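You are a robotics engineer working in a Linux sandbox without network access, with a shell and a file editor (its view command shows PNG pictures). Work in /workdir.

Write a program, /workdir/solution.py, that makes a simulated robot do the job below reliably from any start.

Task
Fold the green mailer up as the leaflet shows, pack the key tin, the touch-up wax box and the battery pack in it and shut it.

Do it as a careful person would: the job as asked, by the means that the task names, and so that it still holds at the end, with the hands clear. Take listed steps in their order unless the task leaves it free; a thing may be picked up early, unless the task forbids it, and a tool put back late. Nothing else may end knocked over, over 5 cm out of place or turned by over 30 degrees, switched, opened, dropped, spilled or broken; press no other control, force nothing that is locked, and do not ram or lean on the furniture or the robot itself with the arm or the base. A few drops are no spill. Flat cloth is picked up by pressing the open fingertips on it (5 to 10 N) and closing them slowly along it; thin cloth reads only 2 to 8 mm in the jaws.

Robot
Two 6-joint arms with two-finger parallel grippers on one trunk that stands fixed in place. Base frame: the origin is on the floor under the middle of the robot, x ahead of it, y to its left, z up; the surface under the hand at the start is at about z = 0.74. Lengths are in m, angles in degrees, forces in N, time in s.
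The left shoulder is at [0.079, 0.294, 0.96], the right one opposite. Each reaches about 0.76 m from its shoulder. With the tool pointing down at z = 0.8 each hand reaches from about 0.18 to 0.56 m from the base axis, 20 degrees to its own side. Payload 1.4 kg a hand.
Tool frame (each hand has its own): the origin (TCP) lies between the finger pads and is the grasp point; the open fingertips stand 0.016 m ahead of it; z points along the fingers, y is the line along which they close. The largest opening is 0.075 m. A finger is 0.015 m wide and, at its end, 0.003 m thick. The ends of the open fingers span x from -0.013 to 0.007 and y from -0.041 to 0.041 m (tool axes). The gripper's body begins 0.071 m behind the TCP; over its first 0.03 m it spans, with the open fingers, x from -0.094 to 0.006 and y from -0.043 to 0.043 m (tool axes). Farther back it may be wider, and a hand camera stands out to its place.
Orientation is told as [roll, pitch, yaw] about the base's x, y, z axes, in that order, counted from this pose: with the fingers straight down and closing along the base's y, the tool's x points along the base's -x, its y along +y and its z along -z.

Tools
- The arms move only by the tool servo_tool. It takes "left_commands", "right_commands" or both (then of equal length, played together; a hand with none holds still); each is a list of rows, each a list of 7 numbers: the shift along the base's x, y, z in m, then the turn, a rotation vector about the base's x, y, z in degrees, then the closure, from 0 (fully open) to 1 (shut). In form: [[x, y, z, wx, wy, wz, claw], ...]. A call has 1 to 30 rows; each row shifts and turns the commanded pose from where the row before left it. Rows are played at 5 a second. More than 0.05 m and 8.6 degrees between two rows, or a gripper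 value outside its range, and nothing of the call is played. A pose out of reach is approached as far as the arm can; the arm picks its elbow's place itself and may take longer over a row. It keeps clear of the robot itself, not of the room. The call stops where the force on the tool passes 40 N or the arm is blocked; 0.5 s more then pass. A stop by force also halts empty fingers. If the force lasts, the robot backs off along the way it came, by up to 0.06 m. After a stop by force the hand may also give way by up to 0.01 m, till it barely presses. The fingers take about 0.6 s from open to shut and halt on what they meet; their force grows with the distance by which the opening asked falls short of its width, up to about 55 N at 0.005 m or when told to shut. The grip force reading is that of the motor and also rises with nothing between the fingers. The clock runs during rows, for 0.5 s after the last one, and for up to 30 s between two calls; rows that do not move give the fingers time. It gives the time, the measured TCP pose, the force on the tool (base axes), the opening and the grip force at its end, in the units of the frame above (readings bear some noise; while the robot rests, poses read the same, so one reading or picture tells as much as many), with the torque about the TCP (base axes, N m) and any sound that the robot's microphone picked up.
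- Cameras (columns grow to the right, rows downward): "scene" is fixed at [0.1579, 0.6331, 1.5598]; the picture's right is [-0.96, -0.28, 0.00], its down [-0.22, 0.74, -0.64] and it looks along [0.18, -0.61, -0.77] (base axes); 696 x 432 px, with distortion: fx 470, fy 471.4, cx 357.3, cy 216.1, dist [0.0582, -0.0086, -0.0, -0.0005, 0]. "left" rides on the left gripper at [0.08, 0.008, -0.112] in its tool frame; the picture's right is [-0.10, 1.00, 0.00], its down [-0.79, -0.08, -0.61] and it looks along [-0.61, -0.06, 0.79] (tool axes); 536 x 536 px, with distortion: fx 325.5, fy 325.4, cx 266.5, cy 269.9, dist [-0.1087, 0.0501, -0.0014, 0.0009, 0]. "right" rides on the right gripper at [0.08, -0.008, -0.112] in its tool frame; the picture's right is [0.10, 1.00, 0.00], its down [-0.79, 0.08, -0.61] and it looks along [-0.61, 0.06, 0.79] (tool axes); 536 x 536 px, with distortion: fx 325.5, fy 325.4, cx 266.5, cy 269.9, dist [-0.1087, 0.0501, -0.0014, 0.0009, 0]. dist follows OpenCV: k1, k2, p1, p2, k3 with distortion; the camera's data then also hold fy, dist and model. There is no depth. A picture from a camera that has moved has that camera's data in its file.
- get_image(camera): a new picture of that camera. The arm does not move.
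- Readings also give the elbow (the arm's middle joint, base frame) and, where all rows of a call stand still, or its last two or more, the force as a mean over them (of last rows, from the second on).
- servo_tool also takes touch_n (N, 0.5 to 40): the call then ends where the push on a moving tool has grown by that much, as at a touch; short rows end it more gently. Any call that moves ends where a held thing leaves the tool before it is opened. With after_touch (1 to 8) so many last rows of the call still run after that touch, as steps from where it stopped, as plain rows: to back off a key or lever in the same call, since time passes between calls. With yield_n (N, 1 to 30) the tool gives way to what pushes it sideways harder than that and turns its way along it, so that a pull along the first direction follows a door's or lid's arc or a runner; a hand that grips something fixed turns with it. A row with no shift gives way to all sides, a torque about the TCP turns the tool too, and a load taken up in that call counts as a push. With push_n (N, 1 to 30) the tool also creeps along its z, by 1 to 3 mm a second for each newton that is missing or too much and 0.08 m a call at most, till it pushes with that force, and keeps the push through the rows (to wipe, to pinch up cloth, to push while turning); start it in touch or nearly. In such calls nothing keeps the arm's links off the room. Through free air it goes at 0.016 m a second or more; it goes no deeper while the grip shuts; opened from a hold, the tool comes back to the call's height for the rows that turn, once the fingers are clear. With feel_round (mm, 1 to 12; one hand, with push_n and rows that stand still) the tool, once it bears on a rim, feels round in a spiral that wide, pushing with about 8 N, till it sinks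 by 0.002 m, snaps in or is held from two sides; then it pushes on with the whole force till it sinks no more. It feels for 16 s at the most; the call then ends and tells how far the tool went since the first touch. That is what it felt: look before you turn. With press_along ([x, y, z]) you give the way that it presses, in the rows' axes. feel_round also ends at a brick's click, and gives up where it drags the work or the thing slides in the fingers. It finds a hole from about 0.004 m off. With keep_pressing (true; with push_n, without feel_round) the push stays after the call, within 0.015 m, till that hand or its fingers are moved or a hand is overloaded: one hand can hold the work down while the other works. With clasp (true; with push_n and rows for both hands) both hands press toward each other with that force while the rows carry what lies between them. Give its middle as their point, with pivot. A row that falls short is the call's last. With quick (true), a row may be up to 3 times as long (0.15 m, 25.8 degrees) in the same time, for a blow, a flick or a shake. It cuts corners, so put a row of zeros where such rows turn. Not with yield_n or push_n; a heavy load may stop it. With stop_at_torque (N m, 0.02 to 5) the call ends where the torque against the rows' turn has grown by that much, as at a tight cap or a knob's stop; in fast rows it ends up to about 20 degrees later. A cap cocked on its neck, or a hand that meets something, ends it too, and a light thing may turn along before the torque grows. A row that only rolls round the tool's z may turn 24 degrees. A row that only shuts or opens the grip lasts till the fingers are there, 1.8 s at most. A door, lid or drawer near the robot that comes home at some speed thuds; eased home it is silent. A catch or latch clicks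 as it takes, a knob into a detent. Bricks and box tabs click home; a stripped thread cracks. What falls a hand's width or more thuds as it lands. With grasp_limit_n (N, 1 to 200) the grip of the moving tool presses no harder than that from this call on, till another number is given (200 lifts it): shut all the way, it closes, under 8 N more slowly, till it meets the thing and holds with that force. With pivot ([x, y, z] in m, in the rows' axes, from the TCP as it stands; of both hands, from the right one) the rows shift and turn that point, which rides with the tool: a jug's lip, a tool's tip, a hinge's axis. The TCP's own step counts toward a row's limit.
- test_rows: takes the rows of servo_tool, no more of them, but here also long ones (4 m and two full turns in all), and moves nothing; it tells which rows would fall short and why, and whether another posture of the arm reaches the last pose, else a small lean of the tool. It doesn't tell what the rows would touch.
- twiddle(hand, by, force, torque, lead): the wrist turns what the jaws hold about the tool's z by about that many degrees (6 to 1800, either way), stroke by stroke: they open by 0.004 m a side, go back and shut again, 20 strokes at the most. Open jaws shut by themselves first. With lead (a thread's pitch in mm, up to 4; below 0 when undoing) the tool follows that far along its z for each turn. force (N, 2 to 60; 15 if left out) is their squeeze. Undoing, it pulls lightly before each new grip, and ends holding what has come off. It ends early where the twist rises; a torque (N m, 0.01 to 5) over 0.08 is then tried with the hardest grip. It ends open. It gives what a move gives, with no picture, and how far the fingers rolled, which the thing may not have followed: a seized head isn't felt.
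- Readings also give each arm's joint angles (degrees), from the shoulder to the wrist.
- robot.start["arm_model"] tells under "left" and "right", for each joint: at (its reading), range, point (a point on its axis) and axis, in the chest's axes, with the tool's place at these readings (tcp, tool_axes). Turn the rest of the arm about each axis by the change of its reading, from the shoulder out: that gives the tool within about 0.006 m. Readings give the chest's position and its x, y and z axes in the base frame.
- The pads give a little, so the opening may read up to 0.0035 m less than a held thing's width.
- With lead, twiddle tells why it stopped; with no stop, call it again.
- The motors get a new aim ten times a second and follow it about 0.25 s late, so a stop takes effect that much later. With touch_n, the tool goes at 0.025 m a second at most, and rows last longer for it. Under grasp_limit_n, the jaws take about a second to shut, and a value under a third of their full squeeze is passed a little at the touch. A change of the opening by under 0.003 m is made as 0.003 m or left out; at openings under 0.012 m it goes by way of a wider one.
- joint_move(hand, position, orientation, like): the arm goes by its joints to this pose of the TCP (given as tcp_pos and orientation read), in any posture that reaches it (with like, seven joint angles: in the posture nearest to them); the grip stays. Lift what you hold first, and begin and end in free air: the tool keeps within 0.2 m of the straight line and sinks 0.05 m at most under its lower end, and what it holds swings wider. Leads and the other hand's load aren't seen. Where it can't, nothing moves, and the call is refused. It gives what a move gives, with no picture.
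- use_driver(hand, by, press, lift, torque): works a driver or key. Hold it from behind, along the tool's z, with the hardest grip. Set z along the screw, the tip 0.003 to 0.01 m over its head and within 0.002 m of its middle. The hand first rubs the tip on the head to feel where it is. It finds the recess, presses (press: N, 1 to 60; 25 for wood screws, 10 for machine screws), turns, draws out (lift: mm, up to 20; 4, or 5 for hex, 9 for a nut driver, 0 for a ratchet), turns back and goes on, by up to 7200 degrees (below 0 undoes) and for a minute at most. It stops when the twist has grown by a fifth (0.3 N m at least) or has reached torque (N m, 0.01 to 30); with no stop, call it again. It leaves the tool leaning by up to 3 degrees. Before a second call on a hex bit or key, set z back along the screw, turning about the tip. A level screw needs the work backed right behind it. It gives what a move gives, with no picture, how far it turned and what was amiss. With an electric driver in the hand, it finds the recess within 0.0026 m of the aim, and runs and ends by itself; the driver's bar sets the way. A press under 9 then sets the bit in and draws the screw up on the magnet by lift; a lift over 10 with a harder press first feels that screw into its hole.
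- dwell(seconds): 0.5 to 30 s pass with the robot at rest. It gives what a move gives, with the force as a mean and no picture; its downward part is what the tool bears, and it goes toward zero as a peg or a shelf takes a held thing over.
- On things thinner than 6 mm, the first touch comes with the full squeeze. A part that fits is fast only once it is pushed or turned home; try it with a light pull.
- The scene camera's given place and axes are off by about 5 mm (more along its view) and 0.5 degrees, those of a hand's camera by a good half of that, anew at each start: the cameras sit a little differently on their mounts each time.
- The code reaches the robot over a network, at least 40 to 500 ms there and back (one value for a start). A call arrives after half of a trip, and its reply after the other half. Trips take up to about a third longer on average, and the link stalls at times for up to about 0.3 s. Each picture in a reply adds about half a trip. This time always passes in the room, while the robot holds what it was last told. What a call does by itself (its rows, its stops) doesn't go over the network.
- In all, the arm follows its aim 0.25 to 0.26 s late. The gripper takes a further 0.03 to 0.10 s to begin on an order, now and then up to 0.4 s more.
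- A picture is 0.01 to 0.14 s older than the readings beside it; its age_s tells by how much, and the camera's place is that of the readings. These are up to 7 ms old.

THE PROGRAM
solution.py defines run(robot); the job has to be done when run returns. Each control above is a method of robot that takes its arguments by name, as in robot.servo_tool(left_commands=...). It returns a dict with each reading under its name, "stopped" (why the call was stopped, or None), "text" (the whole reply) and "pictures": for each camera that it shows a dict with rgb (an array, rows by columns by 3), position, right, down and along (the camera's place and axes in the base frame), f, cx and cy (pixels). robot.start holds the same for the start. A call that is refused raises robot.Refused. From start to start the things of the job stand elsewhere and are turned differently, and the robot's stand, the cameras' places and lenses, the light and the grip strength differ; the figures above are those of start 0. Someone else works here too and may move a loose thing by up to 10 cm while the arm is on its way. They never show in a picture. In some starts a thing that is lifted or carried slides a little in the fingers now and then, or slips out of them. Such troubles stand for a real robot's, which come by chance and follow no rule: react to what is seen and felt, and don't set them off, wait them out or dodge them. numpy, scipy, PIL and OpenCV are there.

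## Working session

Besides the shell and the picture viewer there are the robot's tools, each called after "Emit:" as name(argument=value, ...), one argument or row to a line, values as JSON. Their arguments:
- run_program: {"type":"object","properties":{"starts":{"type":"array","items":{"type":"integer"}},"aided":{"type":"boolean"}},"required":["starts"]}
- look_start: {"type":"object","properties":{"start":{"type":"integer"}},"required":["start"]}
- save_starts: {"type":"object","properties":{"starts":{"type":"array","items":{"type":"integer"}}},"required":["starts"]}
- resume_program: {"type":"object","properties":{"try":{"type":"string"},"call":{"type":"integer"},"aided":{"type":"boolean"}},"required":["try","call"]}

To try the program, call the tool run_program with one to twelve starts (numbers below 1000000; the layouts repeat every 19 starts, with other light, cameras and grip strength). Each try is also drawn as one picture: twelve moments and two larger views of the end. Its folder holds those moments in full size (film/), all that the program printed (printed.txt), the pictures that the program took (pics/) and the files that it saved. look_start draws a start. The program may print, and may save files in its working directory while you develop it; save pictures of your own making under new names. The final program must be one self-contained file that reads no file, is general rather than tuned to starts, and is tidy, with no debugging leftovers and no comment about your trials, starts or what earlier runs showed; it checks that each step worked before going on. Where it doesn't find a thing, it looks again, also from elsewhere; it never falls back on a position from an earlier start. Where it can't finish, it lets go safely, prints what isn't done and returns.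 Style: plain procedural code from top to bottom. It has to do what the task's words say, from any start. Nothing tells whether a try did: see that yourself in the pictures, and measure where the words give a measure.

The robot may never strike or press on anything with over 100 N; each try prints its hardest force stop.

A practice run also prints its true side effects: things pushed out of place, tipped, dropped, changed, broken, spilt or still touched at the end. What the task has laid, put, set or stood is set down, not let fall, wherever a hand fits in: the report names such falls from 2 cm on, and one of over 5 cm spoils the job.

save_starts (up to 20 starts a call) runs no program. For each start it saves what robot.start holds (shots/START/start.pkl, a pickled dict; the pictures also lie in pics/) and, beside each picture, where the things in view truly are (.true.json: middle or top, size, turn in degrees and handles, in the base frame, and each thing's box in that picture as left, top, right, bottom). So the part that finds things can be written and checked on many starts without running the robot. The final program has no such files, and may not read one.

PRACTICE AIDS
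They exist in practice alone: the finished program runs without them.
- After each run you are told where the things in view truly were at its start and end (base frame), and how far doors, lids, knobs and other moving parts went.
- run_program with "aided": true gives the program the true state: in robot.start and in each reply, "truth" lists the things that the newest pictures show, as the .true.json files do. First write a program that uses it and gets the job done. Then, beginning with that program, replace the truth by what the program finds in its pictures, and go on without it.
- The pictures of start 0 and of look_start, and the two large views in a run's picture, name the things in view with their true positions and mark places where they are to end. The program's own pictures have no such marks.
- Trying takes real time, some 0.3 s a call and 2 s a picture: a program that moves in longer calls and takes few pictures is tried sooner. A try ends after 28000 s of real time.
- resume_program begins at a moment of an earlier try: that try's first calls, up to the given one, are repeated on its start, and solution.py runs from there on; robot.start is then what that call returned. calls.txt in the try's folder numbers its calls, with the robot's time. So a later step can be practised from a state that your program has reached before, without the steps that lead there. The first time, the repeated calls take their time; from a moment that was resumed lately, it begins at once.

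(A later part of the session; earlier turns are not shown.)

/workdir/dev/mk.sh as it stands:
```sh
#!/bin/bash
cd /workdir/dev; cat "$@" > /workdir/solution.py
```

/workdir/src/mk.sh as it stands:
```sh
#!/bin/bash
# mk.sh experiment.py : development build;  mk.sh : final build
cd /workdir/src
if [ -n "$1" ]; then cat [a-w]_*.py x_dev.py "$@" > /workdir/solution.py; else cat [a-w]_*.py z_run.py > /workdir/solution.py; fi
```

```bash
cd /workdir; for r in 012 013; do sed -n '/^def run/,$p' runs/${r}_start3/solution.py; cut -c1-130 runs/${r}_start3/printed.txt | head -40; done; python3 dev/sheet.py 20 'f[-8:-4]' 4 0.7
```

```text
def run(robot):
    load(robot,'007_start3/cal')
    RL=Rx(-35)@R0
    bj('left',[85,30,60],RL); bgo('left',[[85,30,13],[85,33,-2],[85,36,-12]],RL,v=.004)
    for name,RR,pt,claw,pre in (('outer',R0,[0,.002,.016],1,10),('outer-5',Rx(-6)@R0,[0,.002,.016],1,10),('xside',Rz(-90)@R0,[.006,0,.016],1,10),('pad',Rx(7)@R0,[0,-.02,.016],.47,10),('padhard',Rx(7)@R0,[0,-.02,.016],.47,18)):
        print(name); pt=np.array(pt)
        bj('right',[85,-162,30],RR,pt,claw); dr=level('right',[85,-162],RR,0,pt)
        bgo('right',[[85,-162,dr],[85,-150+pre,dr]],RR,pt,v=.006)
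        arc=lambda a,r:[85,-95-r*np.cos(np.radians(a)),55*np.sin(np.radians(a))+dr+1]
        for a0,a1 in ((0,6),(6,18)):
            bgo('right',[arc(a,55-pre) for a in np.arange(a0+6,a1+1,6)],RR,pt); angles(['right'])
        bgo('right',[85,-165,30],RR,pt); angles(['right'])
  l 54.4 aim [ 85.  36. -12.] at [84.3 27.2  2.9] F [ 2.4  6.1 15.3] gap 0.0
outer
  r 57.5 aim [  85. -162.   10.] at [  87.1 -163.    10.3] F [-0.6  0.1  1.5] gap 0.0
  r 58.9 aim [  85. -162.   -2.] at [  86.4 -162.    -0.8] F [ 0.  -1.   2.1] gap 0.0
  r 59.8 aim [  85. -162.   -5.] at [  86.2 -161.7   -2.7] F [6.9 0.8 6.7] gap 0.0
  r 60.7 aim [  85. -162.   -8.] at [  86.3 -162.    -3.4] F [-4.2 -1.2  8.2] gap 0.0
  r 62.5 aim [  85.  -140.    -2.7] at [  85.7 -153.6   -2.4] F [-4.  -5.6  2.4] gap 0.0
  r 63.4 aim [  85.  -139.8    4. ] at [  85.8 -153.3    0.1] F [ 1.8 -5.4 -2.5] gap 0.0
  TRUTH [0.325, -0.009, 0.742] -79.0 0 {'rbe': 2}
  r 64.8 aim [  85.  -137.8   15.3] at [  84.3 -143.4   13. ] F [ 1.2  0.2 -2.4] gap 0.0
  TRUTH [0.325, -0.01, 0.742] -79.0 0 {}
  r 66.3 aim [  85. -165.   30.] at [  87.  -166.2   29. ] F [ 5.2  1.5 -1.8] gap 0.0
  TRUTH [0.325, -0.01, 0.742] -79.0 0 {}
outer-5
  r 68.6 aim [  85. -162.   10.] at [  86.6 -162.9   12.2] F [0.9 0.3 2.5] gap 0.0
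  r 69.9 aim [  85. -162.   -2.] at [  86.9 -162.6   -0.7] F [-0.6 -0.2  2. ] gap 0.0
  r 70.9 aim [  85. -162.   -5.] at [  86.2 -162.4   -2.7] F [-0.5 -0.3  3.7] gap 0.0
  r 71.8 aim [  85. -162.   -8.] at [  86.2 -162.5   -3.4] F [4.7 1.1 9.3] gap 0.0
  r 73.5 aim [  85.  -140.    -2.7] at [  86.5 -154.    -1.8] F [-4.6 -6.   0.2] gap 0.0
  r 74.5 aim [  85.  -139.8    4.1] at [  86.3 -154.     0.8] F [ 1.8 -3.8 -2.4] gap 0.0
  TRUTH [0.326, -0.01, 0.742] -79.0 0 {'rbe': 2}
  r 75.9 aim [  85.  -137.8   15.3] at [  86.9 -151.6   12.6] F [ 7.9 -3.  -3.2] gap 0.0
  TRUTH [0.326, -0.01, 0.742] -79.0 0 {'rbe': 14}
  r 77.4 aim [  85. -165.   30.] at [  84.7 -167.3   27.3] F [ 7.3  1.4 -3.2] gap 0.0
  TRUTH [0.326, -0.01, 0.742] -79.0 0 {}
xside
  r 81.8 aim [  85. -162.   10.] at [  84.2 -163.2   11.2] F [-0.1  1.2  2.3] gap 0.0
  r 83.2 aim [  85. -162.   -2.] at [  83.7 -163.3   -0.7] F [-0.6 -0.1  2.8] gap 0.0
  r 84.1 aim [  85. -162.   -5.] at [  83.5 -163.4   -2.3] F [-2.2 -0.3  5. ] gap 0.0
  r 85.0 aim [  85. -162.   -8.] at [  83.1 -162.4   -3.1] F [-2.9 -1.5 11.6] gap 0.0
  r 86.7 aim [  85.  -140.    -2.3] at [  83.6 -154.6   -2.2] F [-4.6 -6.3  5.5] gap 0.0
  r 87.7 aim [  85.  -139.8    4.4] at [  84.6 -154.3    0.3] F [ 0.4 -6.2 -2.8] gap 0.0
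  TRUTH [0.326, -0.01, 0.742] -79.0 0 {'rbe': 1}
  r 89.1 aim [  85.  -137.8   15.7] at [  84.2 -141.    12.9] F [ 0.5  0.5 -1.6] gap 0.0
  TRUTH [0.326, -0.01, 0.742] -79.0 0 {}
  r 90.6 aim [  85. -165.   30.] at [  86.3 -166.6   28. ] F [-2.1 -0.2 -0.9] gap 0.0
  TRUTH [0.326, -0.01, 0.742] -79.0 0 {}
pad
  r 95.0 aim [  85. -162.   10.] at [  85.3 -163.5   11.1] F [-2.8 -0.5  1.6] gap 0.04
  r 96.3 aim [  85. -162.   -2.] at [  85.3 -163.1   -0.8] F [-1.8 -0.5  1.6] gap 0.04
def run(robot):
    load(robot,'007_start3/cal')
    RL=Rx(-40)@R0
    bj('left',[85,50,60],RL); bgo('left',[[85,50,13],[85,56,-2],[85,64,-12]],RL,v=.004); angles(['left'])
    RR=Rx(7)@R0; pt=np.array([0,-.02,.016]); dr=-2.3
    bj('right',[85,-162,30],RR,pt,.47)
    pol=lambda a,r,rz=None:[85,-97-r*np.cos(np.radians(a)),(rz or r)*np.sin(np.radians(a))+dr+1]
    for top in (40,):
        bgo('right',[[85,-162,10],[85,-162,dr],[85,-140,dr]],RR,pt,v=.006)
        bgo('right',[pol(a,43,53) for a in np.arange(5,top+1,5)],RR,pt); angles(['right'])
        bgo('right',pol(top,75),RR,pt); angles(['right'])
    bgo('right',[[85,-162,10],[85,-162,dr],[85,-140,dr]],RR,pt,v=.006); angles(['right'])
    bgo('right',[pol(a,43,53) for a in np.arange(5,71,5)],RR,pt); angles(['right'])
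    bgo('right',[pol(80,45),pol(90,40)],RR,pt); angles(['right'])
    bgo('right',[pol(70,40),pol(40,45),pol(20,70)],RR,pt); angles(['right'])
    robot.dwell(seconds=10); angles(['right'])
    save('a')
  l 55.0 aim [ 85.  64. -12.] at [83.9 52.9  2.8] F [-0.3  2.3 12.1] gap 0.0
  TRUTH [0.325, -0.006, 0.741] -79.0 0 {}
  r 60.4 aim [  85.  -140.    -2.3] at [  85.2 -149.7   -2.3] F [-5.1 -3.8  1.4] gap 0.0403
  r 62.8 aim [  85.  -129.9   32.8] at [  84.4 -134.6   30.9] F [-0.1 -0.9 -0.9] gap 0.04
  TRUTH [0.325, -0.006, 0.742] -79.0 0 {'rbe': 10}
  r 64.0 aim [  85.  -154.5   46.9] at [  85.6 -154.6   44.5] F [ 7.6  1.6 -2.1] gap 0.04
  TRUTH [0.325, -0.006, 0.742] -79.0 0 {'rbe': 10}
  r 67.9 aim [  85.  -140.    -2.3] at [  85.4 -148.6   -1.7] F [ 3.  -4.4  3.4] gap 0.04
  TRUTH [0.325, -0.006, 0.742] -79.0 0 {'rbe': 8}
  r 71.7 aim [  85.  -111.7   48.5] at [  85.4 -116.2   45.7] F [-1.  -1.6 -2. ] gap 0.04
  TRUTH [0.325, -0.006, 0.742] -79.0 0 {'rbe': 69}
  r 73.3 aim [ 85.  -97.   38.7] at [  84.2 -102.6   38.7] F [-6.2 -3.3  1.8] gap 0.04
  TRUTH [0.325, -0.006, 0.742] -79.0 0 {'rbe': 83}
  r 75.2 aim [  85.  -162.8   22.6] at [  83.9 -164.4   21. ] F [ 5.3  1.8 -1.8] gap 0.04
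  TRUTH [0.325, -0.006, 0.742] -79.0 0 {'rbe': 40}
  TRUTH [0.325, -0.006, 0.742] -79.0 0 {'rbe': 40}
['147_left.png', '151_left.png', '153_left.png', '156_left.png']
```

View /workdir/v/a.png

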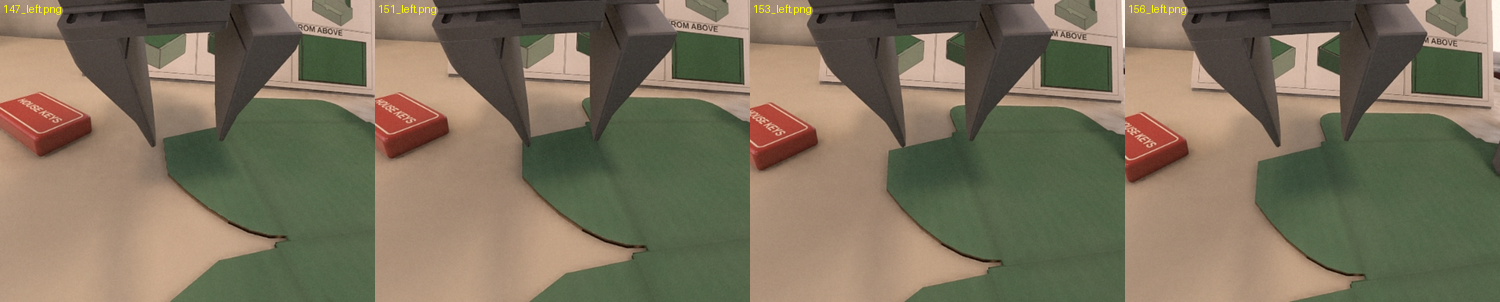

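```bash
cd /workdir; ls; ls src; wc -l src/*.py; cat mk.sh; cat src/a_kin.py
```

```text
dev
pics
runs
shots
solution.py
src
start0
v
a_kin.py
b_model.py
c_vision.py
d_motion.py
dry.py
e1.py
e2.py
e_find.py
f_fold.py
mk.sh
t1.py
t2.py
t3.py
x_dev.py
  123 src/a_kin.py
  138 src/b_model.py
  225 src/c_vision.py
  120 src/d_motion.py
   94 src/dry.py
    7 src/e1.py
   10 src/e2.py
   99 src/e_find.py
   87 src/f_fold.py
   15 src/t1.py
    8 src/t2.py
   23 src/t3.py
   51 src/x_dev.py
 1000 total
"""Folds the green mailer, packs the three things in it and shuts it.

Lengths are in mm and angles in degrees; metres appear only in the robot's calls.
The mailer's frame has its origin under the middle of its base, x toward the lid, y to the left.
"""
from types import SimpleNamespace

import cv2
import numpy as np
from scipy import ndimage
from scipy.spatial.transform import Rotation

S = SimpleNamespace()

HANDS = ("left", "right")
SIDE = {"left": 1, "right": -1}
OTHER = {"left": "right", "right": "left"}
TABLE = 740.0
DOWN = np.diag([-1.0, 1.0, -1.0])
TIP = np.array([0.0, 0.0, 16.0])
OPENING = 75.0
RAD = np.pi / 180


class Trouble(Exception):
    pass


# ---------------------------------------------------------------- rotations and arms

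def vec(*v):
    return np.array(v, float)


def unit(v):
    return np.asarray(v, float) / np.linalg.norm(v)


def turn(w):
    """Matrix of the rotation vector w."""
    return cv2.Rodrigues(np.asarray(w, float) * RAD)[0]


def turn_of(R):
    return Rotation.from_matrix(R).as_rotvec(degrees=True)


def rx(a):
    return turn([a, 0, 0])


def ry(a):
    return turn([0, a, 0])


def rz(a):
    return turn([0, 0, a])


JOINT_RANGE = np.array([[-148, 173], [-88, 118], [2, 175], [-88, 88], [2, 178], [-118, 118]], float)


def arm_chain(h, q):
    """TCP, tool axes, and a point and the direction of each joint's axis at the angles q."""
    s = SIDE[h]
    points = np.array([[60, 300, 919.1], [80, 300, 960], [80, 300, 1224], [20, 300, 1469],
                       [-19.5, 300, 1543], [20, 264.7, 1543]]) * [1, s, 1]
    axes = np.array([[0, 0, -s], [0, 1, 0], [0, 1, 0], [0, 1, 0], [-s, 0, 0], [0, 1, 0]], float)
    R, t = np.eye(3), np.zeros(3)
    for j in range(6):
        points[j], axes[j] = t + R @ points[j], R @ axes[j]
        step = turn(axes[j] * q[j])
        R, t = step @ R, points[j] + step @ (t - points[j])
    return t + R @ [64, 133.7 * s, 1543], R @ [[1, 0, 0], [0, 0, -s], [0, s, 0]], points, axes


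def arm_pose(h, q):
    return arm_chain(h, q)[:2]


def arm_angles(h, p, R):
    """Joint angles for a tool pose, and how far they are inside the arm's range."""
    mirror = np.diag([1.0, SIDE[h], 1.0])
    R = mirror @ R @ mirror
    wrist = mirror @ p - R @ [44, 0, 166.3] - [60, 300, 960]
    q1 = -np.arctan2(wrist[1], wrist[0]) / RAD
    R = rz(q1) @ R
    q5 = np.arccos(np.clip(-R[1, 2], -1, 1)) / RAD
    pitch = np.arctan2(R[0, 2], R[2, 2]) / RAD % 360
    roll = (ry(pitch) @ rx(-q5)).T @ R @ rx(-90)
    x = np.hypot(*wrist[:2]) - 20 - 74 * np.sin(pitch * RAD)
    z = wrist[2] - 74 * np.cos(pitch * RAD)
    upper, fore = 264.0, np.hypot(60, 245)
    bend = np.arccos(np.clip((x * x + z * z - upper ** 2 - fore ** 2) / (2 * upper * fore), -1, 1))
    q2 = (np.arctan2(x, z) - np.arctan2(fore * np.sin(bend), upper + fore * np.cos(bend))) / RAD
    q3 = (bend + np.arctan2(60, 245)) / RAD
    q = vec(q1, q2, q3, pitch - q2 - q3, q5, np.arctan2(roll[0, 2], roll[0, 0]) / RAD)
    spare = min((q - JOINT_RANGE[:, 0]).min(), (JOINT_RANGE[:, 1] - q).min(), upper + fore - np.hypot(x, z) - 4)
    return q, spare


def block(x, y, z):
    return np.array([[a, b, c] for a in x for b in y for c in z], float)


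def tube(a, b, radius):
    along = unit(b - a)
    u = unit(np.cross(along, [0.3, 0.5, 0.8]))
    ring = [np.cos(t) * u + np.sin(t) * np.cross(along, u) for t in np.arange(10) * np.pi / 5]
    return np.vstack([a + (b - a) * k + radius * np.array(ring) for k in np.linspace(0, 1, 6)])


def arm_parts(h, q, gap):
    """Convex point sets that cover the fingers, the gripper and the arm."""
    p, R, points, axes = arm_chain(h, q)
    parts = [np.vstack([block((back, 6), (s * gap / 2, s * (gap / 2 + thick)), (z,))
                        for z, back, thick in ((16, -6, 2), (-40, -50, 21), (-66, -94, 28))]) for s in (1, -1)]
    parts += [block((-94, 6), (-45, 45), (-101, -66)), tube(vec(-44, 0, -100), vec(-44, 0, -200), 33),
              block((-14, 40, 102), (-20, 20), (-136, -108))]
    wrist = p - R @ [44, 0, 166.3]
    return [part @ R.T + p for part in parts] + [
        tube(wrist - 35 * axes[4], wrist + 90 * axes[4], 34), tube(wrist, points[3], 42),
        tube(points[3], points[2], 50), tube(points[2], points[1], 50)]cat: mk.sh: No such file or directory
```

```bash
cd /workdir; cat src/b_model.py; cat src/d_motion.py
```

```text
# ---------------------------------------------------------------- the mailer

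HALF_CARD = 1.4


def cut_out():
    """Each panel as its parent, a point and the direction of its hinge, and its outline in the flat blank."""
    def mirrored(points):
        return [(x, -y) for x, y in points[::-1]]

    def whole(points):
        return points + mirrored(points)

    panels = {
        "base": (None, None, None, whole([(-59, 98.3), (59, 98.3)])),
        "front": ("base", (-59, 0), (0, 1), whole([(-121.8, 10), (-121.8, 95.1), (-59, 95.1)])),
        "back": ("base", (59, 0), (0, -1), whole([(59, 95.1), (119.5, 95.1), (122.1, 88)])),
        "lid": ("back", (122.1, 0), (0, -1), whole([(122.1, 87.2), (236.3, 87.2)])),
        "flap": ("lid", (236.3, 0), (0, -1),
                 whole([(236.3, 82.5), (273, 82.5), (283, 79.5), (290.2, 71.7), (293, 62)]))}
    ear = [(63, 95.1), (63, 147), (66, 150), (104, 150), (117.7, 124), (119.7, 95.1)]
    wing = [(123.5, 87.2), (129, 105), (141, 120), (157, 132.3), (173, 141.1), (210, 141.1), (228.6, 87.2)]
    for h, s in SIDE.items():
        for name, parent, outline in (
                ("front ear", "front", [(-x, y) for x, y in ear[::-1]]),
                ("back ear", "back", ear),
                ("outer", "base", [(-59.5, 98.3), (-59.5, 161.4), (59.5, 161.4), (59.5, 98.3)]),
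                ("top", h + " outer", [(-56, 161.4), (-55.6, 168.2), (55.6, 168.2), (56, 161.4)]),
                ("inner", h + " top", [(-55.6, 168.2), (-52.5, 229.6), (52.5, 229.6), (55.6, 168.2)]),
                ("wing", "lid", wing)):
            panels[h + " " + name] = (parent, (0, s * outline[0][1]), (s, 0), outline if s > 0 else mirrored(outline))
    return panels


PANELS = cut_out()
NAMES = list(PANELS)
OUTLINES = [np.array(PANELS[name][3], float) for name in NAMES]


def lineage(name):
    return [] if name is None else [name] + lineage(PANELS[name][0])


CARRIES = np.array([[a in lineage(b) for b in NAMES] for a in NAMES])


def inside(points, outline, margin=0.0):
    """Which points lie within a convex outline, by at least the margin."""
    sides = np.roll(outline, -1, 0) - outline
    sides = sides / np.linalg.norm(sides, axis=1)[:, None]
    d = points[..., None, :] - outline
    return (d[..., 0] * sides[:, 1] - d[..., 1] * sides[:, 0] >= margin).all(-1)


def outline_marks():
    """Points along all outlines: place, outward direction, panel, and the hinge they lie on (0 on a cut edge)."""
    marks = []
    for i, outline in enumerate(OUTLINES):
        for a, b in zip(outline, np.roll(outline, -1, 0)):
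            length = np.linalg.norm(b - a)
            count = int((length - 3) / 4)
            for k in range(count):
                t = (b - a) / length
                p, out = a + t * (1.5 + (length - 3) * (k + 0.5) / count), vec(-t[1], t[0])
                beyond = [j for j, other in enumerate(OUTLINES) if j != i and inside(p + out, other)]
                notch = p[0] < -120 and abs(p[1]) < 10
                tab = abs(p[1]) > 229 and 18 < abs(p[0]) < 42
                if not (notch or tab):
                    marks.append((*p, *out, i, max(i, beyond[0]) if beyond else 0))
    marks = np.array(marks)
    return marks[:, :2], marks[:, 2:4], marks[:, 4].astype(int), marks[:, 5].astype(int)


MARK_AT, MARK_OUT, MARK_PANEL, MARK_HINGE = outline_marks()

# The estimate holds the mailer's place, its hinge angles and the errors of the arms and the cameras.
PLACE = np.arange(3)
ANGLE = {name: 2 + i for i, name in enumerate(NAMES) if i}
OFFSET = {"left": 19 + np.arange(6), "right": 25 + np.arange(6)}
SAG = {"left": 31 + np.arange(6), "right": 37 + np.arange(6)}
MOUNT = {"left": 43 + np.arange(6), "right": 49 + np.arange(6), "scene": 55 + np.arange(6)}
SAG_SPREAD = vec(0.25, 0.3, 0.35, 0.5, 0.4, 0.5)


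def begin_estimate():
    spread = np.full(61, 0.15)
    spread[PLACE] = 20, 20, 5
    for h in HANDS:
        spread[OFFSET[h]] = 1, 0.8, 1, 2.5, 1.4, 2
        spread[SAG[h]] = SAG_SPREAD
        spread[MOUNT[h]] = 0.25, 0.25, 0.25, 2, 2, 2
    spread[MOUNT["scene"]] = 0.4, 0.4, 0.4, 4, 4, 6
    S.x, S.cov = np.zeros(61), np.diag(spread ** 2)
    S.seen_at = {h: np.zeros(6) for h in HANDS}


def angle(name):
    return S.x[ANGLE[name]]


def expect(name, value, spread):
    i = ANGLE[name]
    S.x[i] = value
    S.cov[i, :] = S.cov[:, i] = 0
    S.cov[i, i] = spread ** 2


def may_have_moved(shift, yaw):
    S.cov[PLACE, PLACE] += vec(shift, shift, yaw) ** 2


def mailer_frame(x=None):
    x = S.x if x is None else x
    return vec(x[0], x[1], TABLE), rz(x[2])


def panel_frames(x):
    """Origin and axes of each panel's mid-plane in the base frame, for points given as in the flat blank."""
    origin, R = mailer_frame(x)
    frames = {"base": (origin + [0, 0, HALF_CARD], R)}
    for name in NAMES[1:]:
        parent, point, axis, _ = PANELS[name]
        t, R = frames[parent]
        fold, point = turn(vec(*axis, 0) * x[ANGLE[name]]), vec(*point, 0)
        frames[name] = t + R @ (point - fold @ point), R @ fold
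    return frames


def on_panel(name, point, angles=None):
    """Where a point of a panel is in the mailer's frame, with some of the hinges set to other angles."""
    x = S.x.copy()
    x[PLACE] = 0
    for hinge, value in (angles or {}).items():
        x[ANGLE[hinge]] = value
    t, R = panel_frames(x)[name]
    return t + R @ np.asarray(point, float) - [0, 0, TABLE]


# ---------------------------------------------------------------- moving

def begin(robot):
    S.robot, S.reply = robot, robot.start
    S.aim = {h: read_pose(robot.start, h) for h in HANDS}
    S.grip = {h: 0.0 for h in HANDS}
    begin_estimate()


def pad(sign, gap):
    """The end of one finger's pad, in the tool's frame."""
    return vec(0, sign * gap / 2, 16)


def at(point, R, tip=TIP):
    """The TCP pose that puts a point of the tool at a point of the mailer's frame."""
    origin, axes = mailer_frame()
    return origin + axes @ (np.asarray(point, float) - R @ tip), axes @ R


def true_pose(h):
    q = arm_angles(h, *read_pose(S.reply, h))[0]
    return arm_pose(h, q + joint_error(h, q))


def tip_place(h, tip=TIP):
    """Where a point of the tool is, in the mailer's frame."""
    p, R = true_pose(h)
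    origin, axes = mailer_frame()
    return axes.T @ (p + R @ tip - origin)


def aim_for(h, pose):
    q = arm_angles(h, *pose)[0]
    q, spare = arm_angles(h, *arm_pose(h, q - joint_error(h, q)))
    if spare < 0.5 or arm_angles(h, *pose)[1] < -3:
        raise Trouble("a place is out of the %s hand's reach" % h)
    return arm_pose(h, q)


def leaned(h, pose, tip=TIP):
    """The pose with the tool leaning about its tip, as far as the arm needs to reach there with ease."""
    p, R = pose
    point = p + R @ tip
    axis = unit(np.cross(point - [60, 300 * SIDE[h], 0], [0, 0, 1]))
    for lean in range(0, 70, 3):
        tilted = turn(axis * lean) @ R
        if arm_angles(h, point - tilted @ tip, tilted)[1] > 9:
            return point - tilted @ tip, tilted
    return pose


def line(h, poses, step=30.0, swivel=8.0):
    """Rows along straight lines through the poses."""
    rows, (p0, R0) = [], S.aim[h]
    for pose in poses:
        p1, R1 = aim_for(h, pose)
        w = turn_of(R1 @ R0.T)
        count = int(max(np.linalg.norm(p1 - p0) / step, np.linalg.norm(w) / swivel)) + 1
        rows += [(p0 + (p1 - p0) * k / count, turn(w * k / count) @ R0) for k in range(1, count + 1)]
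        p0, R0 = p1, R1
    return rows


def arc(h, pose):
    """Rows along which all joints turn evenly to the pose."""
    q0, q1 = arm_angles(h, *S.aim[h])[0], arm_angles(h, *aim_for(h, pose))[0]
    fine = [arm_pose(h, q0 + (q1 - q0) * k / 8) for k in range(9)]
    count = int(8 * max(max(np.linalg.norm(a[0] - b[0]) / 40, np.linalg.norm(turn_of(a[1] @ b[1].T)) / 8)
                        for a, b in zip(fine, fine[1:]))) + 1
    return [arm_pose(h, q0 + (q1 - q0) * k / count) for k in range(1, count + 1)]


def play(paths, gaps=None, **options):
    """Plays rows for one hand or both. Tells whether all of them were played."""
    for h, gap in (gaps or {}).items():
        S.grip[h] = float(np.clip(1 - gap / OPENING, 0, 1))
    count = max(len(rows) for rows in paths.values())
    for first in range(0, count, 30):
        commands = {}
        for h, rows in paths.items():
            commands[h + "_commands"] = []
            for k in range(first, min(count, first + 30)):
                (p0, R0), (p1, R1) = S.aim[h], rows[min(k, len(rows) - 1)]
                commands[h + "_commands"].append([*map(float, (p1 - p0) / 1000), *map(float, turn_of(R1 @ R0.T)), S.grip[h]])
                S.aim[h] = p1, R1
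        S.reply = S.robot.servo_tool(**commands, **options)
        if S.reply["stopped"] or any("out of reach" in key for key in S.reply):
            for h in paths:
                S.aim[h] = read_pose(S.reply, h)
            return False
    return True


def glide(h, poses, step=30.0, gap=None, **options):
    return play({h: line(h, poses, step)}, None if gap is None else {h: gap}, **options)


def swing(h, pose, gap=None):
    return play({h: arc(h, pose)}, None if gap is None else {h: gap})


def set_gap(h, gap, **options):
    return play({h: [S.aim[h]]}, {h: gap}, **options)


def sided(h, R):
    """A pose of the left hand, as it is for the left hand or mirrored for the right one."""
    mirror = np.diag([1.0, SIDE[h], 1.0])
    return mirror @ R @ mirror


def rest_pose(h):
    return vec(310, 370 * SIDE[h], 950), sided(h, rz(-20) @ DOWN)


def rest(*hands):
    play({h: arc(h, rest_pose(h)) for h in hands})
```

```bash
cd /workdir; cat src/mk.sh; cat src/c_vision.py; cat src/e_find.py
```

```text
#!/bin/bash
# mk.sh experiment.py : development build;  mk.sh : final build
cd /workdir/src
if [ -n "$1" ]; then cat [a-w]_*.py x_dev.py "$@" > /workdir/solution.py; else cat [a-w]_*.py z_run.py > /workdir/solution.py; fi


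# ---------------------------------------------------------------- seeing the mailer

def read_pose(reply, h):
    R = Rotation.from_euler("xyz", reply[h + "_orientation"], degrees=True).as_matrix() @ DOWN
    return np.array(reply[h + "_tcp_pos"]) * 1000, R


def make_shot(reply, name):
    """A picture with its camera's data, its green parts and the arms' readings."""
    data = reply["pictures"][name]
    rgb = cv2.GaussianBlur(data["rgb"].astype(np.float32), (0, 0), 0.8)
    excess = rgb[..., 1] - rgb[..., 0]
    green = np.clip((excess / (rgb[..., 1] + rgb[..., 0] + 8) - 0.02) / 0.09, 0, 1) * (rgb[..., 1] > 0.97 * rgb[..., 2])
    shot = SimpleNamespace(
        name=name, rgb=rgb, excess=excess, green=green.astype(np.float32), lens=data,
        place=np.array(data["position"]) * 1000, axes=np.array([data["right"], data["down"], data["along"]]).T,
        q={h: arm_angles(h, *read_pose(S.reply, h))[0] for h in HANDS},
        gap={h: S.reply[h + "_finger_gap"] * 1000 for h in HANDS})
    if name in HANDS:
        keep = sag_kept(name, shot.q[name])
        i = SAG[name]
        S.x[i] *= keep
        S.cov[i, :] *= keep
        S.cov[:, i] *= keep
        S.cov[i, i] += (1 - keep ** 2) * SAG_SPREAD ** 2 + 0.08 ** 2
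        S.seen_at[name] = shot.q[name]
    return shot


def take(name):
    return make_shot(S.robot.get_image(camera=name), name)


def sag_kept(h, q):
    return np.exp(-np.linalg.norm((q - S.seen_at[h]) * [1, 1, 1, 1, 1, 0.5]) / 70)


def joint_error(h, q, x=None):
    x = S.x if x is None else x
    return x[OFFSET[h]] + x[SAG[h]] * sag_kept(h, q)


def twists(points, axes):
    return np.hstack([np.cross(points, axes), axes]) * RAD


def camera_of(shot, x):
    """The camera's true place and axes, and how each unknown moves it (as a twist)."""
    place, axes, moves = shot.place, shot.axes, np.zeros((len(x), 6))
    if shot.name in HANDS:
        h, q = shot.name, shot.q[shot.name]
        p0, R0 = arm_pose(h, q)
        p1, R1, points, joint_axes = arm_chain(h, q + joint_error(h, q, x))
        place, axes = p1 + R1 @ R0.T @ (place - p0), R1 @ R0.T @ axes
        moves[OFFSET[h]] = twists(points, joint_axes)
        moves[SAG[h]] = moves[OFFSET[h]] * sag_kept(h, q)
    i = MOUNT[shot.name]
    place = place + axes @ x[i[3:]]
    moves[i[:3]], moves[i[3:], :3] = twists(place, axes.T), axes.T
    return place, axes @ turn(x[i[:3]]), moves


def project(shot, camera, points):
    local = (points - camera[0]) @ camera[1]
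    u, v = (local[..., k] / np.maximum(local[..., 2], 1) for k in (0, 1))
    k1, k2, p1, p2, k3 = shot.lens["dist"]
    r2 = np.minimum(u * u + v * v, 2.0)
    scale = 1 + r2 * (k1 + r2 * (k2 + r2 * k3))
    return np.stack([shot.lens["f"] * (u * scale + 2 * p1 * u * v + p2 * (r2 + 2 * u * u)) + shot.lens["cx"],
                     shot.lens["fy"] * (v * scale + 2 * p2 * u * v + p1 * (r2 + 2 * v * v)) + shot.lens["cy"]], -1)


def sample(image, pixels):
    pixels = np.clip(pixels, -9, 9999).astype(np.float32)
    flat = pixels.reshape(len(pixels), -1, 2)
    return cv2.remap(image, flat[..., 0], flat[..., 1], cv2.INTER_LINEAR).reshape(pixels.shape[:-1] + image.shape[2:])


def clear_view(shot):
    """1 where neither arm covers the picture."""
    camera = camera_of(shot, S.x)
    mask = np.ones(shot.green.shape, np.uint8)
    for h in HANDS:
        parts = arm_parts(h, shot.q[h] + joint_error(h, shot.q[h]), shot.gap[h])
        for part in parts[:4] if h == shot.name else parts:
            part = part[(part - camera[0]) @ camera[1][:, 2] > 25]
            if len(part) > 2:
                cv2.fillConvexPoly(mask, cv2.convexHull(np.clip(project(shot, camera, part), -3e3, 3e3).astype(np.int32)), 0)
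    return cv2.erode(mask, np.ones((11, 11), np.uint8), borderValue=0).astype(np.float32)


def visible_edges(shot, x, panels):
    """The outline marks of these panels that the camera should see: pixel, outward direction, panel, and how
    each unknown shifts them along that direction."""
    camera = camera_of(shot, x)
    frames = list(panel_frames(x).values())
    origins, axes = np.array([f[0] for f in frames]), np.array([f[1] for f in frames])
    folded = np.r_[True, x[3:19] > 40]
    use = np.flatnonzero(panels[MARK_PANEL] & folded[MARK_HINGE])
    panel, R = MARK_PANEL[use], axes[MARK_PANEL[use]]
    points = origins[panel] + np.einsum("nij,nj->ni", R[:, :, :2], MARK_AT[use])
    out = np.einsum("nij,nj->ni", R[:, :, :2], MARK_OUT[use])
    rays = camera[0] - points
    facing = (rays * R[:, :, 2]).sum(1) / np.linalg.norm(rays, axis=1)
    points = points + HALF_CARD * np.sign(facing)[:, None] * R[:, :, 2]
    pixels = project(shot, camera, points)
    good = (np.abs(facing) > 0.2) & (-rays @ camera[1][:, 2] > 40) & ((MARK_HINGE[use] == 0) | (facing < 0))
    if good.any():
        good &= sample(shot.clear, pixels) > 0.9
    for i, outline in enumerate(OUTLINES):
        a, b = (points - origins[i]) @ axes[i], (camera[0] - origins[i]) @ axes[i]
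        share = a[:, 2] / (a[:, 2] - b[2] + 1e-9)
        hit = (a + (b - a) * share[:, None])[:, :2]
        good &= ~((share > 0) & (share < 1) & (panel != i) & inside(hit, outline, -1.5))
    points, pixels, out, panel, normal = points[good], pixels[good], out[good], panel[good], R[good, :, 2]
    slopes = np.stack([project(shot, camera, points + 0.1 * e) - pixels for e in np.eye(3)], -1) * 10
    across = np.einsum("nij,nj->ni", slopes, np.cross(normal, out))[:, ::-1] * [1, -1]
    across *= (np.sign(np.einsum("ni,nij,nj->n", across, slopes, out)) / (np.linalg.norm(across, axis=1) + 1e-9))[:, None]
    g = np.einsum("ni,nij->nj", across, slopes)
    lines = np.hstack([g, np.cross(points, g)])
    J = -lines @ camera[2].T
    J[:, :2] = g[:, :2]
    J[:, 2] = lines @ twists(origins[:1], axes[:1, :, 2])[0]
    for i, name in enumerate(NAMES[1:], 1):
        _, point, axis, _ = PANELS[name]
        hinge = twists(origins[i] + axes[i] @ vec(*point, 0), axes[i] @ vec(*axis, 0))
        J[:, ANGLE[name]] = lines @ hinge * CARRIES[i, panel]
    return pixels, across, panel, J


def edge_profile(shot, pixels, across, reach):
    """How much the picture looks like green ending, at each whole pixel from -reach to reach across the edges."""
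    path = pixels[:, None] + across[:, None] * np.arange(-reach - 3, reach + 4)[:, None]
    green, excess, clear = sample(shot.green, path), sample(shot.excess, path), sample(shot.clear, path)
    drop = np.minimum(green[:, :-6], green[:, 1:-5]) - np.minimum(green[:, 4:-2], green[:, 5:-1])
    return np.maximum(drop, 0) * clear[:, 3:-3], excess[:, 2:-4] - excess[:, 4:-2]


def search_edges(shot, panels):
    """The best start for a fit among all estimates that the present uncertainty allows."""
    pixels, across, _, J = visible_edges(shot, S.x, panels)
    if len(J) < 8:
        return S.x
    values, vectors = np.linalg.eigh(S.cov)
    root = vectors * np.sqrt(np.maximum(values, 0))
    _, sizes, ways = np.linalg.svd(J @ root, full_matrices=False)
    root = root @ ways[:max(1, (sizes > 0.15 * np.sqrt(len(J))).sum())].T
    shifts = J @ root
    width = np.median(np.linalg.norm(shifts, axis=1))
    reach = int(np.clip(3 * np.linalg.norm(shifts, axis=1).max(), 6, 90))
    profile = edge_profile(shot, pixels, across, reach)[0]
    tries, rng = np.zeros((1, root.shape[1])), np.random.default_rng(0)
    for spread in (1.2, 0.6, 0.35, 0.2, 0.12, 0.07, 0.04):
        blur = max(1.0, 0.35 * spread * width)
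        score = np.minimum(ndimage.gaussian_filter1d(profile, blur, axis=1) * max(1, 0.6 * blur), 1)
        score[:, [0, -1]] = 0
        tries = np.vstack([tries, tries[rng.integers(len(tries), size=1500)] + rng.normal(0, spread, (1500, root.shape[1]))])
        at = np.clip(np.rint(tries @ shifts.T).astype(int) + reach, 0, 2 * reach)
        total = score[np.arange(len(J)), at].sum(1) - 0.8 * (tries ** 2).sum(1)
        tries = tries[np.argsort(-total)[:25]]
    return S.x + root @ tries[0]


def fit_edges(shot, panels):
    """Fits the estimate to the edges of these panels. Gives it with its covariance, and how many marks of each
    panel were found and were to be seen."""
    x, prior = search_edges(shot, panels), np.linalg.inv(S.cov + 1e-9 * np.eye(len(S.x)))
    for reach in (9, 6, 4, 3):
        pixels, across, panel, J = visible_edges(shot, x, panels)
        if len(J) < 8:
            return S.x, S.cov, np.zeros(len(NAMES)), np.zeros(len(NAMES))
        profile, slope = edge_profile(shot, pixels, across, reach)
        rows, steps = np.arange(len(J)), np.arange(-reach, reach + 1)
        k = np.clip((slope * (profile > 0.45) * np.exp(-0.7 * (steps / reach) ** 2)).argmax(1), 1, 2 * reach - 1)
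        before, peak, after = slope[rows, k - 1], slope[rows, k], slope[rows, k + 1]
        found = (profile[rows, k] > 0.45) & (peak >= np.maximum(before, after)) & (peak > 2)
        miss = steps[k] + (after - before) / (2 * np.maximum(2 * peak - before - after, 1e-3)) * found
        step = np.zeros(len(x))
        for _ in range(4):
            weight = found / (1 + ((miss - J @ step) / (0.35 * reach)) ** 2) / 1.6 ** 2
            information = prior + J.T @ (J * weight[:, None])
            step = np.linalg.solve(information, J.T @ (weight * miss) - prior @ (x - S.x))
        x = x + step
    found &= np.abs(miss - J @ step) < 1.8
    return x, np.linalg.inv(information), np.bincount(panel, found, len(NAMES)), np.bincount(panel, None, len(NAMES))


def scan_hinge(shot, name, low, high, panels):
    """The angle of a hinge at which the picture shows most of the edges that it carries."""
    x, scores = S.x.copy(), []
    values = np.arange(low, high + 0.1, 1.5)
    for x[ANGLE[name]] in values:
        pixels, across, _, _ = visible_edges(shot, x, panels & CARRIES[NAMES.index(name)])
        scores.append((edge_profile(shot, pixels, across, 2)[0].max(1) - 0.15).sum() if len(pixels) else 0)
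    return values[np.argmax(scores)], max(scores)


def track(shot, unsure=None):
    """Brings the estimate up to date with a picture. unsure gives hinges with the ranges to search them in."""
    shot.clear = clear_view(shot)
    unsure = unsure or {}
    sure = ~CARRIES[[NAMES.index(name) for name in unsure]].any(0)
    if unsure:
        before = S.x
        S.x = fit_edges(shot, sure)[0]
        for k, (name, (low, high)) in enumerate(unsure.items()):
            later = CARRIES[[NAMES.index(n) for n in list(unsure)[k + 1:]]].any(0)
            value, score = scan_hinge(shot, name, low, high, ~later)
            if score > 4:
                before[ANGLE[name]] = value
            expect(name, before[ANGLE[name]], 3 if score > 4 else (high - low) / 4)
        S.x = before
    S.x, S.cov, found, shown = fit_edges(shot, np.ones(len(NAMES), bool))
    return dict(zip(NAMES, found)), dict(zip(NAMES, shown))


def look(name, unsure=None):
    return track(take(name), unsure)


def correct(J, miss, spread):
    gain = S.cov @ J.T @ np.linalg.inv(J @ S.cov @ J.T + np.eye(len(miss)) * spread ** 2)
    S.x, S.cov = S.x + gain @ miss, S.cov - gain @ J @ S.cov


# ---------------------------------------------------------------- finding the mailer and the hands

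MAP_X, MAP_Y = np.arange(-100, 950, 4.0), np.arange(-650, 650, 4.0)


def table_map(shot, image, height=3.0):
    """A picture as seen from straight above, with the mask of what it covers."""
    camera = camera_of(shot, S.x)
    grid = np.stack([*np.meshgrid(MAP_X, MAP_Y, indexing="ij"), np.full((len(MAP_X), len(MAP_Y)), TABLE + height)], -1)
    rays = grid - camera[0]
    pixels = project(shot, camera, grid)
    ahead = rays @ camera[1][:, 2] > 0.6 * np.linalg.norm(rays, axis=-1)
    return sample(image, pixels), sample(clear_view(shot), pixels) * ahead


def match_blank(shots):
    """The place of the flat blank that agrees best with the green in these pictures, and the share that agrees."""
    maps = [table_map(shot, shot.green) for shot in shots]
    cover = sum(seen for _, seen in maps)
    evidence = (sum((2 * green - 1) * seen for green, seen in maps) / np.maximum(cover, 1)).astype(np.float32)
    best = (-1, None)
    for yaw in np.arange(-180, 180, 3.0):
        shape = np.zeros((161, 161), np.uint8)
        for outline in OUTLINES:
            cv2.fillConvexPoly(shape, np.rint((outline @ rz(yaw)[:2, :2].T / 4 + 80)[:, ::-1]).astype(np.int32), 1)
        kernel = 1.5 * shape.astype(np.float32) - 0.5 * cv2.dilate(shape, np.ones((11, 11), np.uint8))
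        score = cv2.filter2D(evidence, -1, kernel, borderType=cv2.BORDER_CONSTANT) / np.abs(kernel).sum()
        i, j = np.unravel_index(score.argmax(), score.shape)
        if score[i, j] > best[0]:
            best = score[i, j], vec(MAP_X[i], MAP_Y[j], yaw)
    return best[1], best[0]


def side_view(h, x):
    return vec(x, 230 * SIDE[h], 930), sided(h, rz(-80) @ rx(0) @ DOWN)


def find_blank():
    rest(*HANDS)
    shots = [take("scene")]
    place, share = match_blank(shots)
    for h in HANDS:
        if share < 0.65:
            swing(h, side_view(h, 380))
            shots.append(take(h))
            rest(h)
            place, share = match_blank(shots)
    if share < 0.4:
        raise Trouble("the flat mailer was not found")
    S.x[PLACE] = place
    track(shots[0])


def find_fingertips(shot):
    """Corrects the camera's place on its mount from where the open fingertips show against the green card."""
    h = shot.name
    p, R = arm_pose(h, shot.q[h] + joint_error(h, shot.q[h]))
    camera, rows, misses = camera_of(shot, S.x), [], []
    for s in (1, -1):
        tip = p + R @ [6, s * (shot.gap[h] / 2 + 2), 16]
        pixel = project(shot, camera, tip)
        along = unit(pixel - project(shot, camera, tip - R @ [0, 5 * s * 0.3, 5]))
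        a, b = np.meshgrid(np.arange(-26, 18, 0.25), np.arange(-22, 22, 0.25), indexing="ij")
        window = pixel + a[..., None] * along + b[..., None] * vec(along[1], -along[0])
        excess = sample(shot.excess, window)
        card = np.median(excess[-20:])
        labels = ndimage.label(excess < (card + np.percentile(excess[:40], 10)) / 2)[0]
        finger = labels == np.argmax(np.bincount(labels[0], minlength=2)[1:]) + 1
        if np.median(sample(shot.green, window)[-20:]) < 0.8 or not finger.any() or a[finger].max() > 16:
            return False
        seen = window[finger & (a > a[finger].max() - 2)].mean(0)
        slopes = np.stack([project(shot, camera, tip + 0.1 * e) - pixel for e in np.eye(3)], -1) * 10
        J = np.zeros((2, len(S.x)))
        J[:, MOUNT[h]] = -np.hstack([slopes, np.cross(tip, slopes)]) @ camera[2][MOUNT[h]].T
        rows.append(J)
        misses.append(seen - pixel)
    correct(np.vstack(rows), np.concatenate(misses), 0.7)
    return True


def learn_arm(h):
    """Looks at the flat blank from several postures, which shows the errors of the arm's readings."""
    s = SIDE[h]
    middle = vec(np.clip(S.x[0], 300, 390), S.x[1], TABLE)
    for shift, R in (((20, 80, 170), rz(-30) @ ry(-5)), ((0, 80, 120), rz(-80) @ ry(-5)),
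                     ((30, 60, 130), rz(-50) @ ry(5) @ rx(-20)), ((10, 60, 100), rz(-50) @ ry(-20) @ rx(15)),
                     ((40, 30, 100), rz(10))):
        swing(h, leaned(h, (middle + vec(*shift) * [1, s, 1], sided(h, R @ DOWN))), OPENING)
        look(h)
    for x in (0, 15, 30):
        swing(h, leaned(h, (vec(np.clip(S.x[0], 285, 420) + x, S.x[1], TABLE + 60), sided(h, rz(-20) @ ry(-8) @ DOWN))))
        shot = take(h)
        found = find_fingertips(shot)
        track(shot)
        if found:
            break
    rest(h)
```

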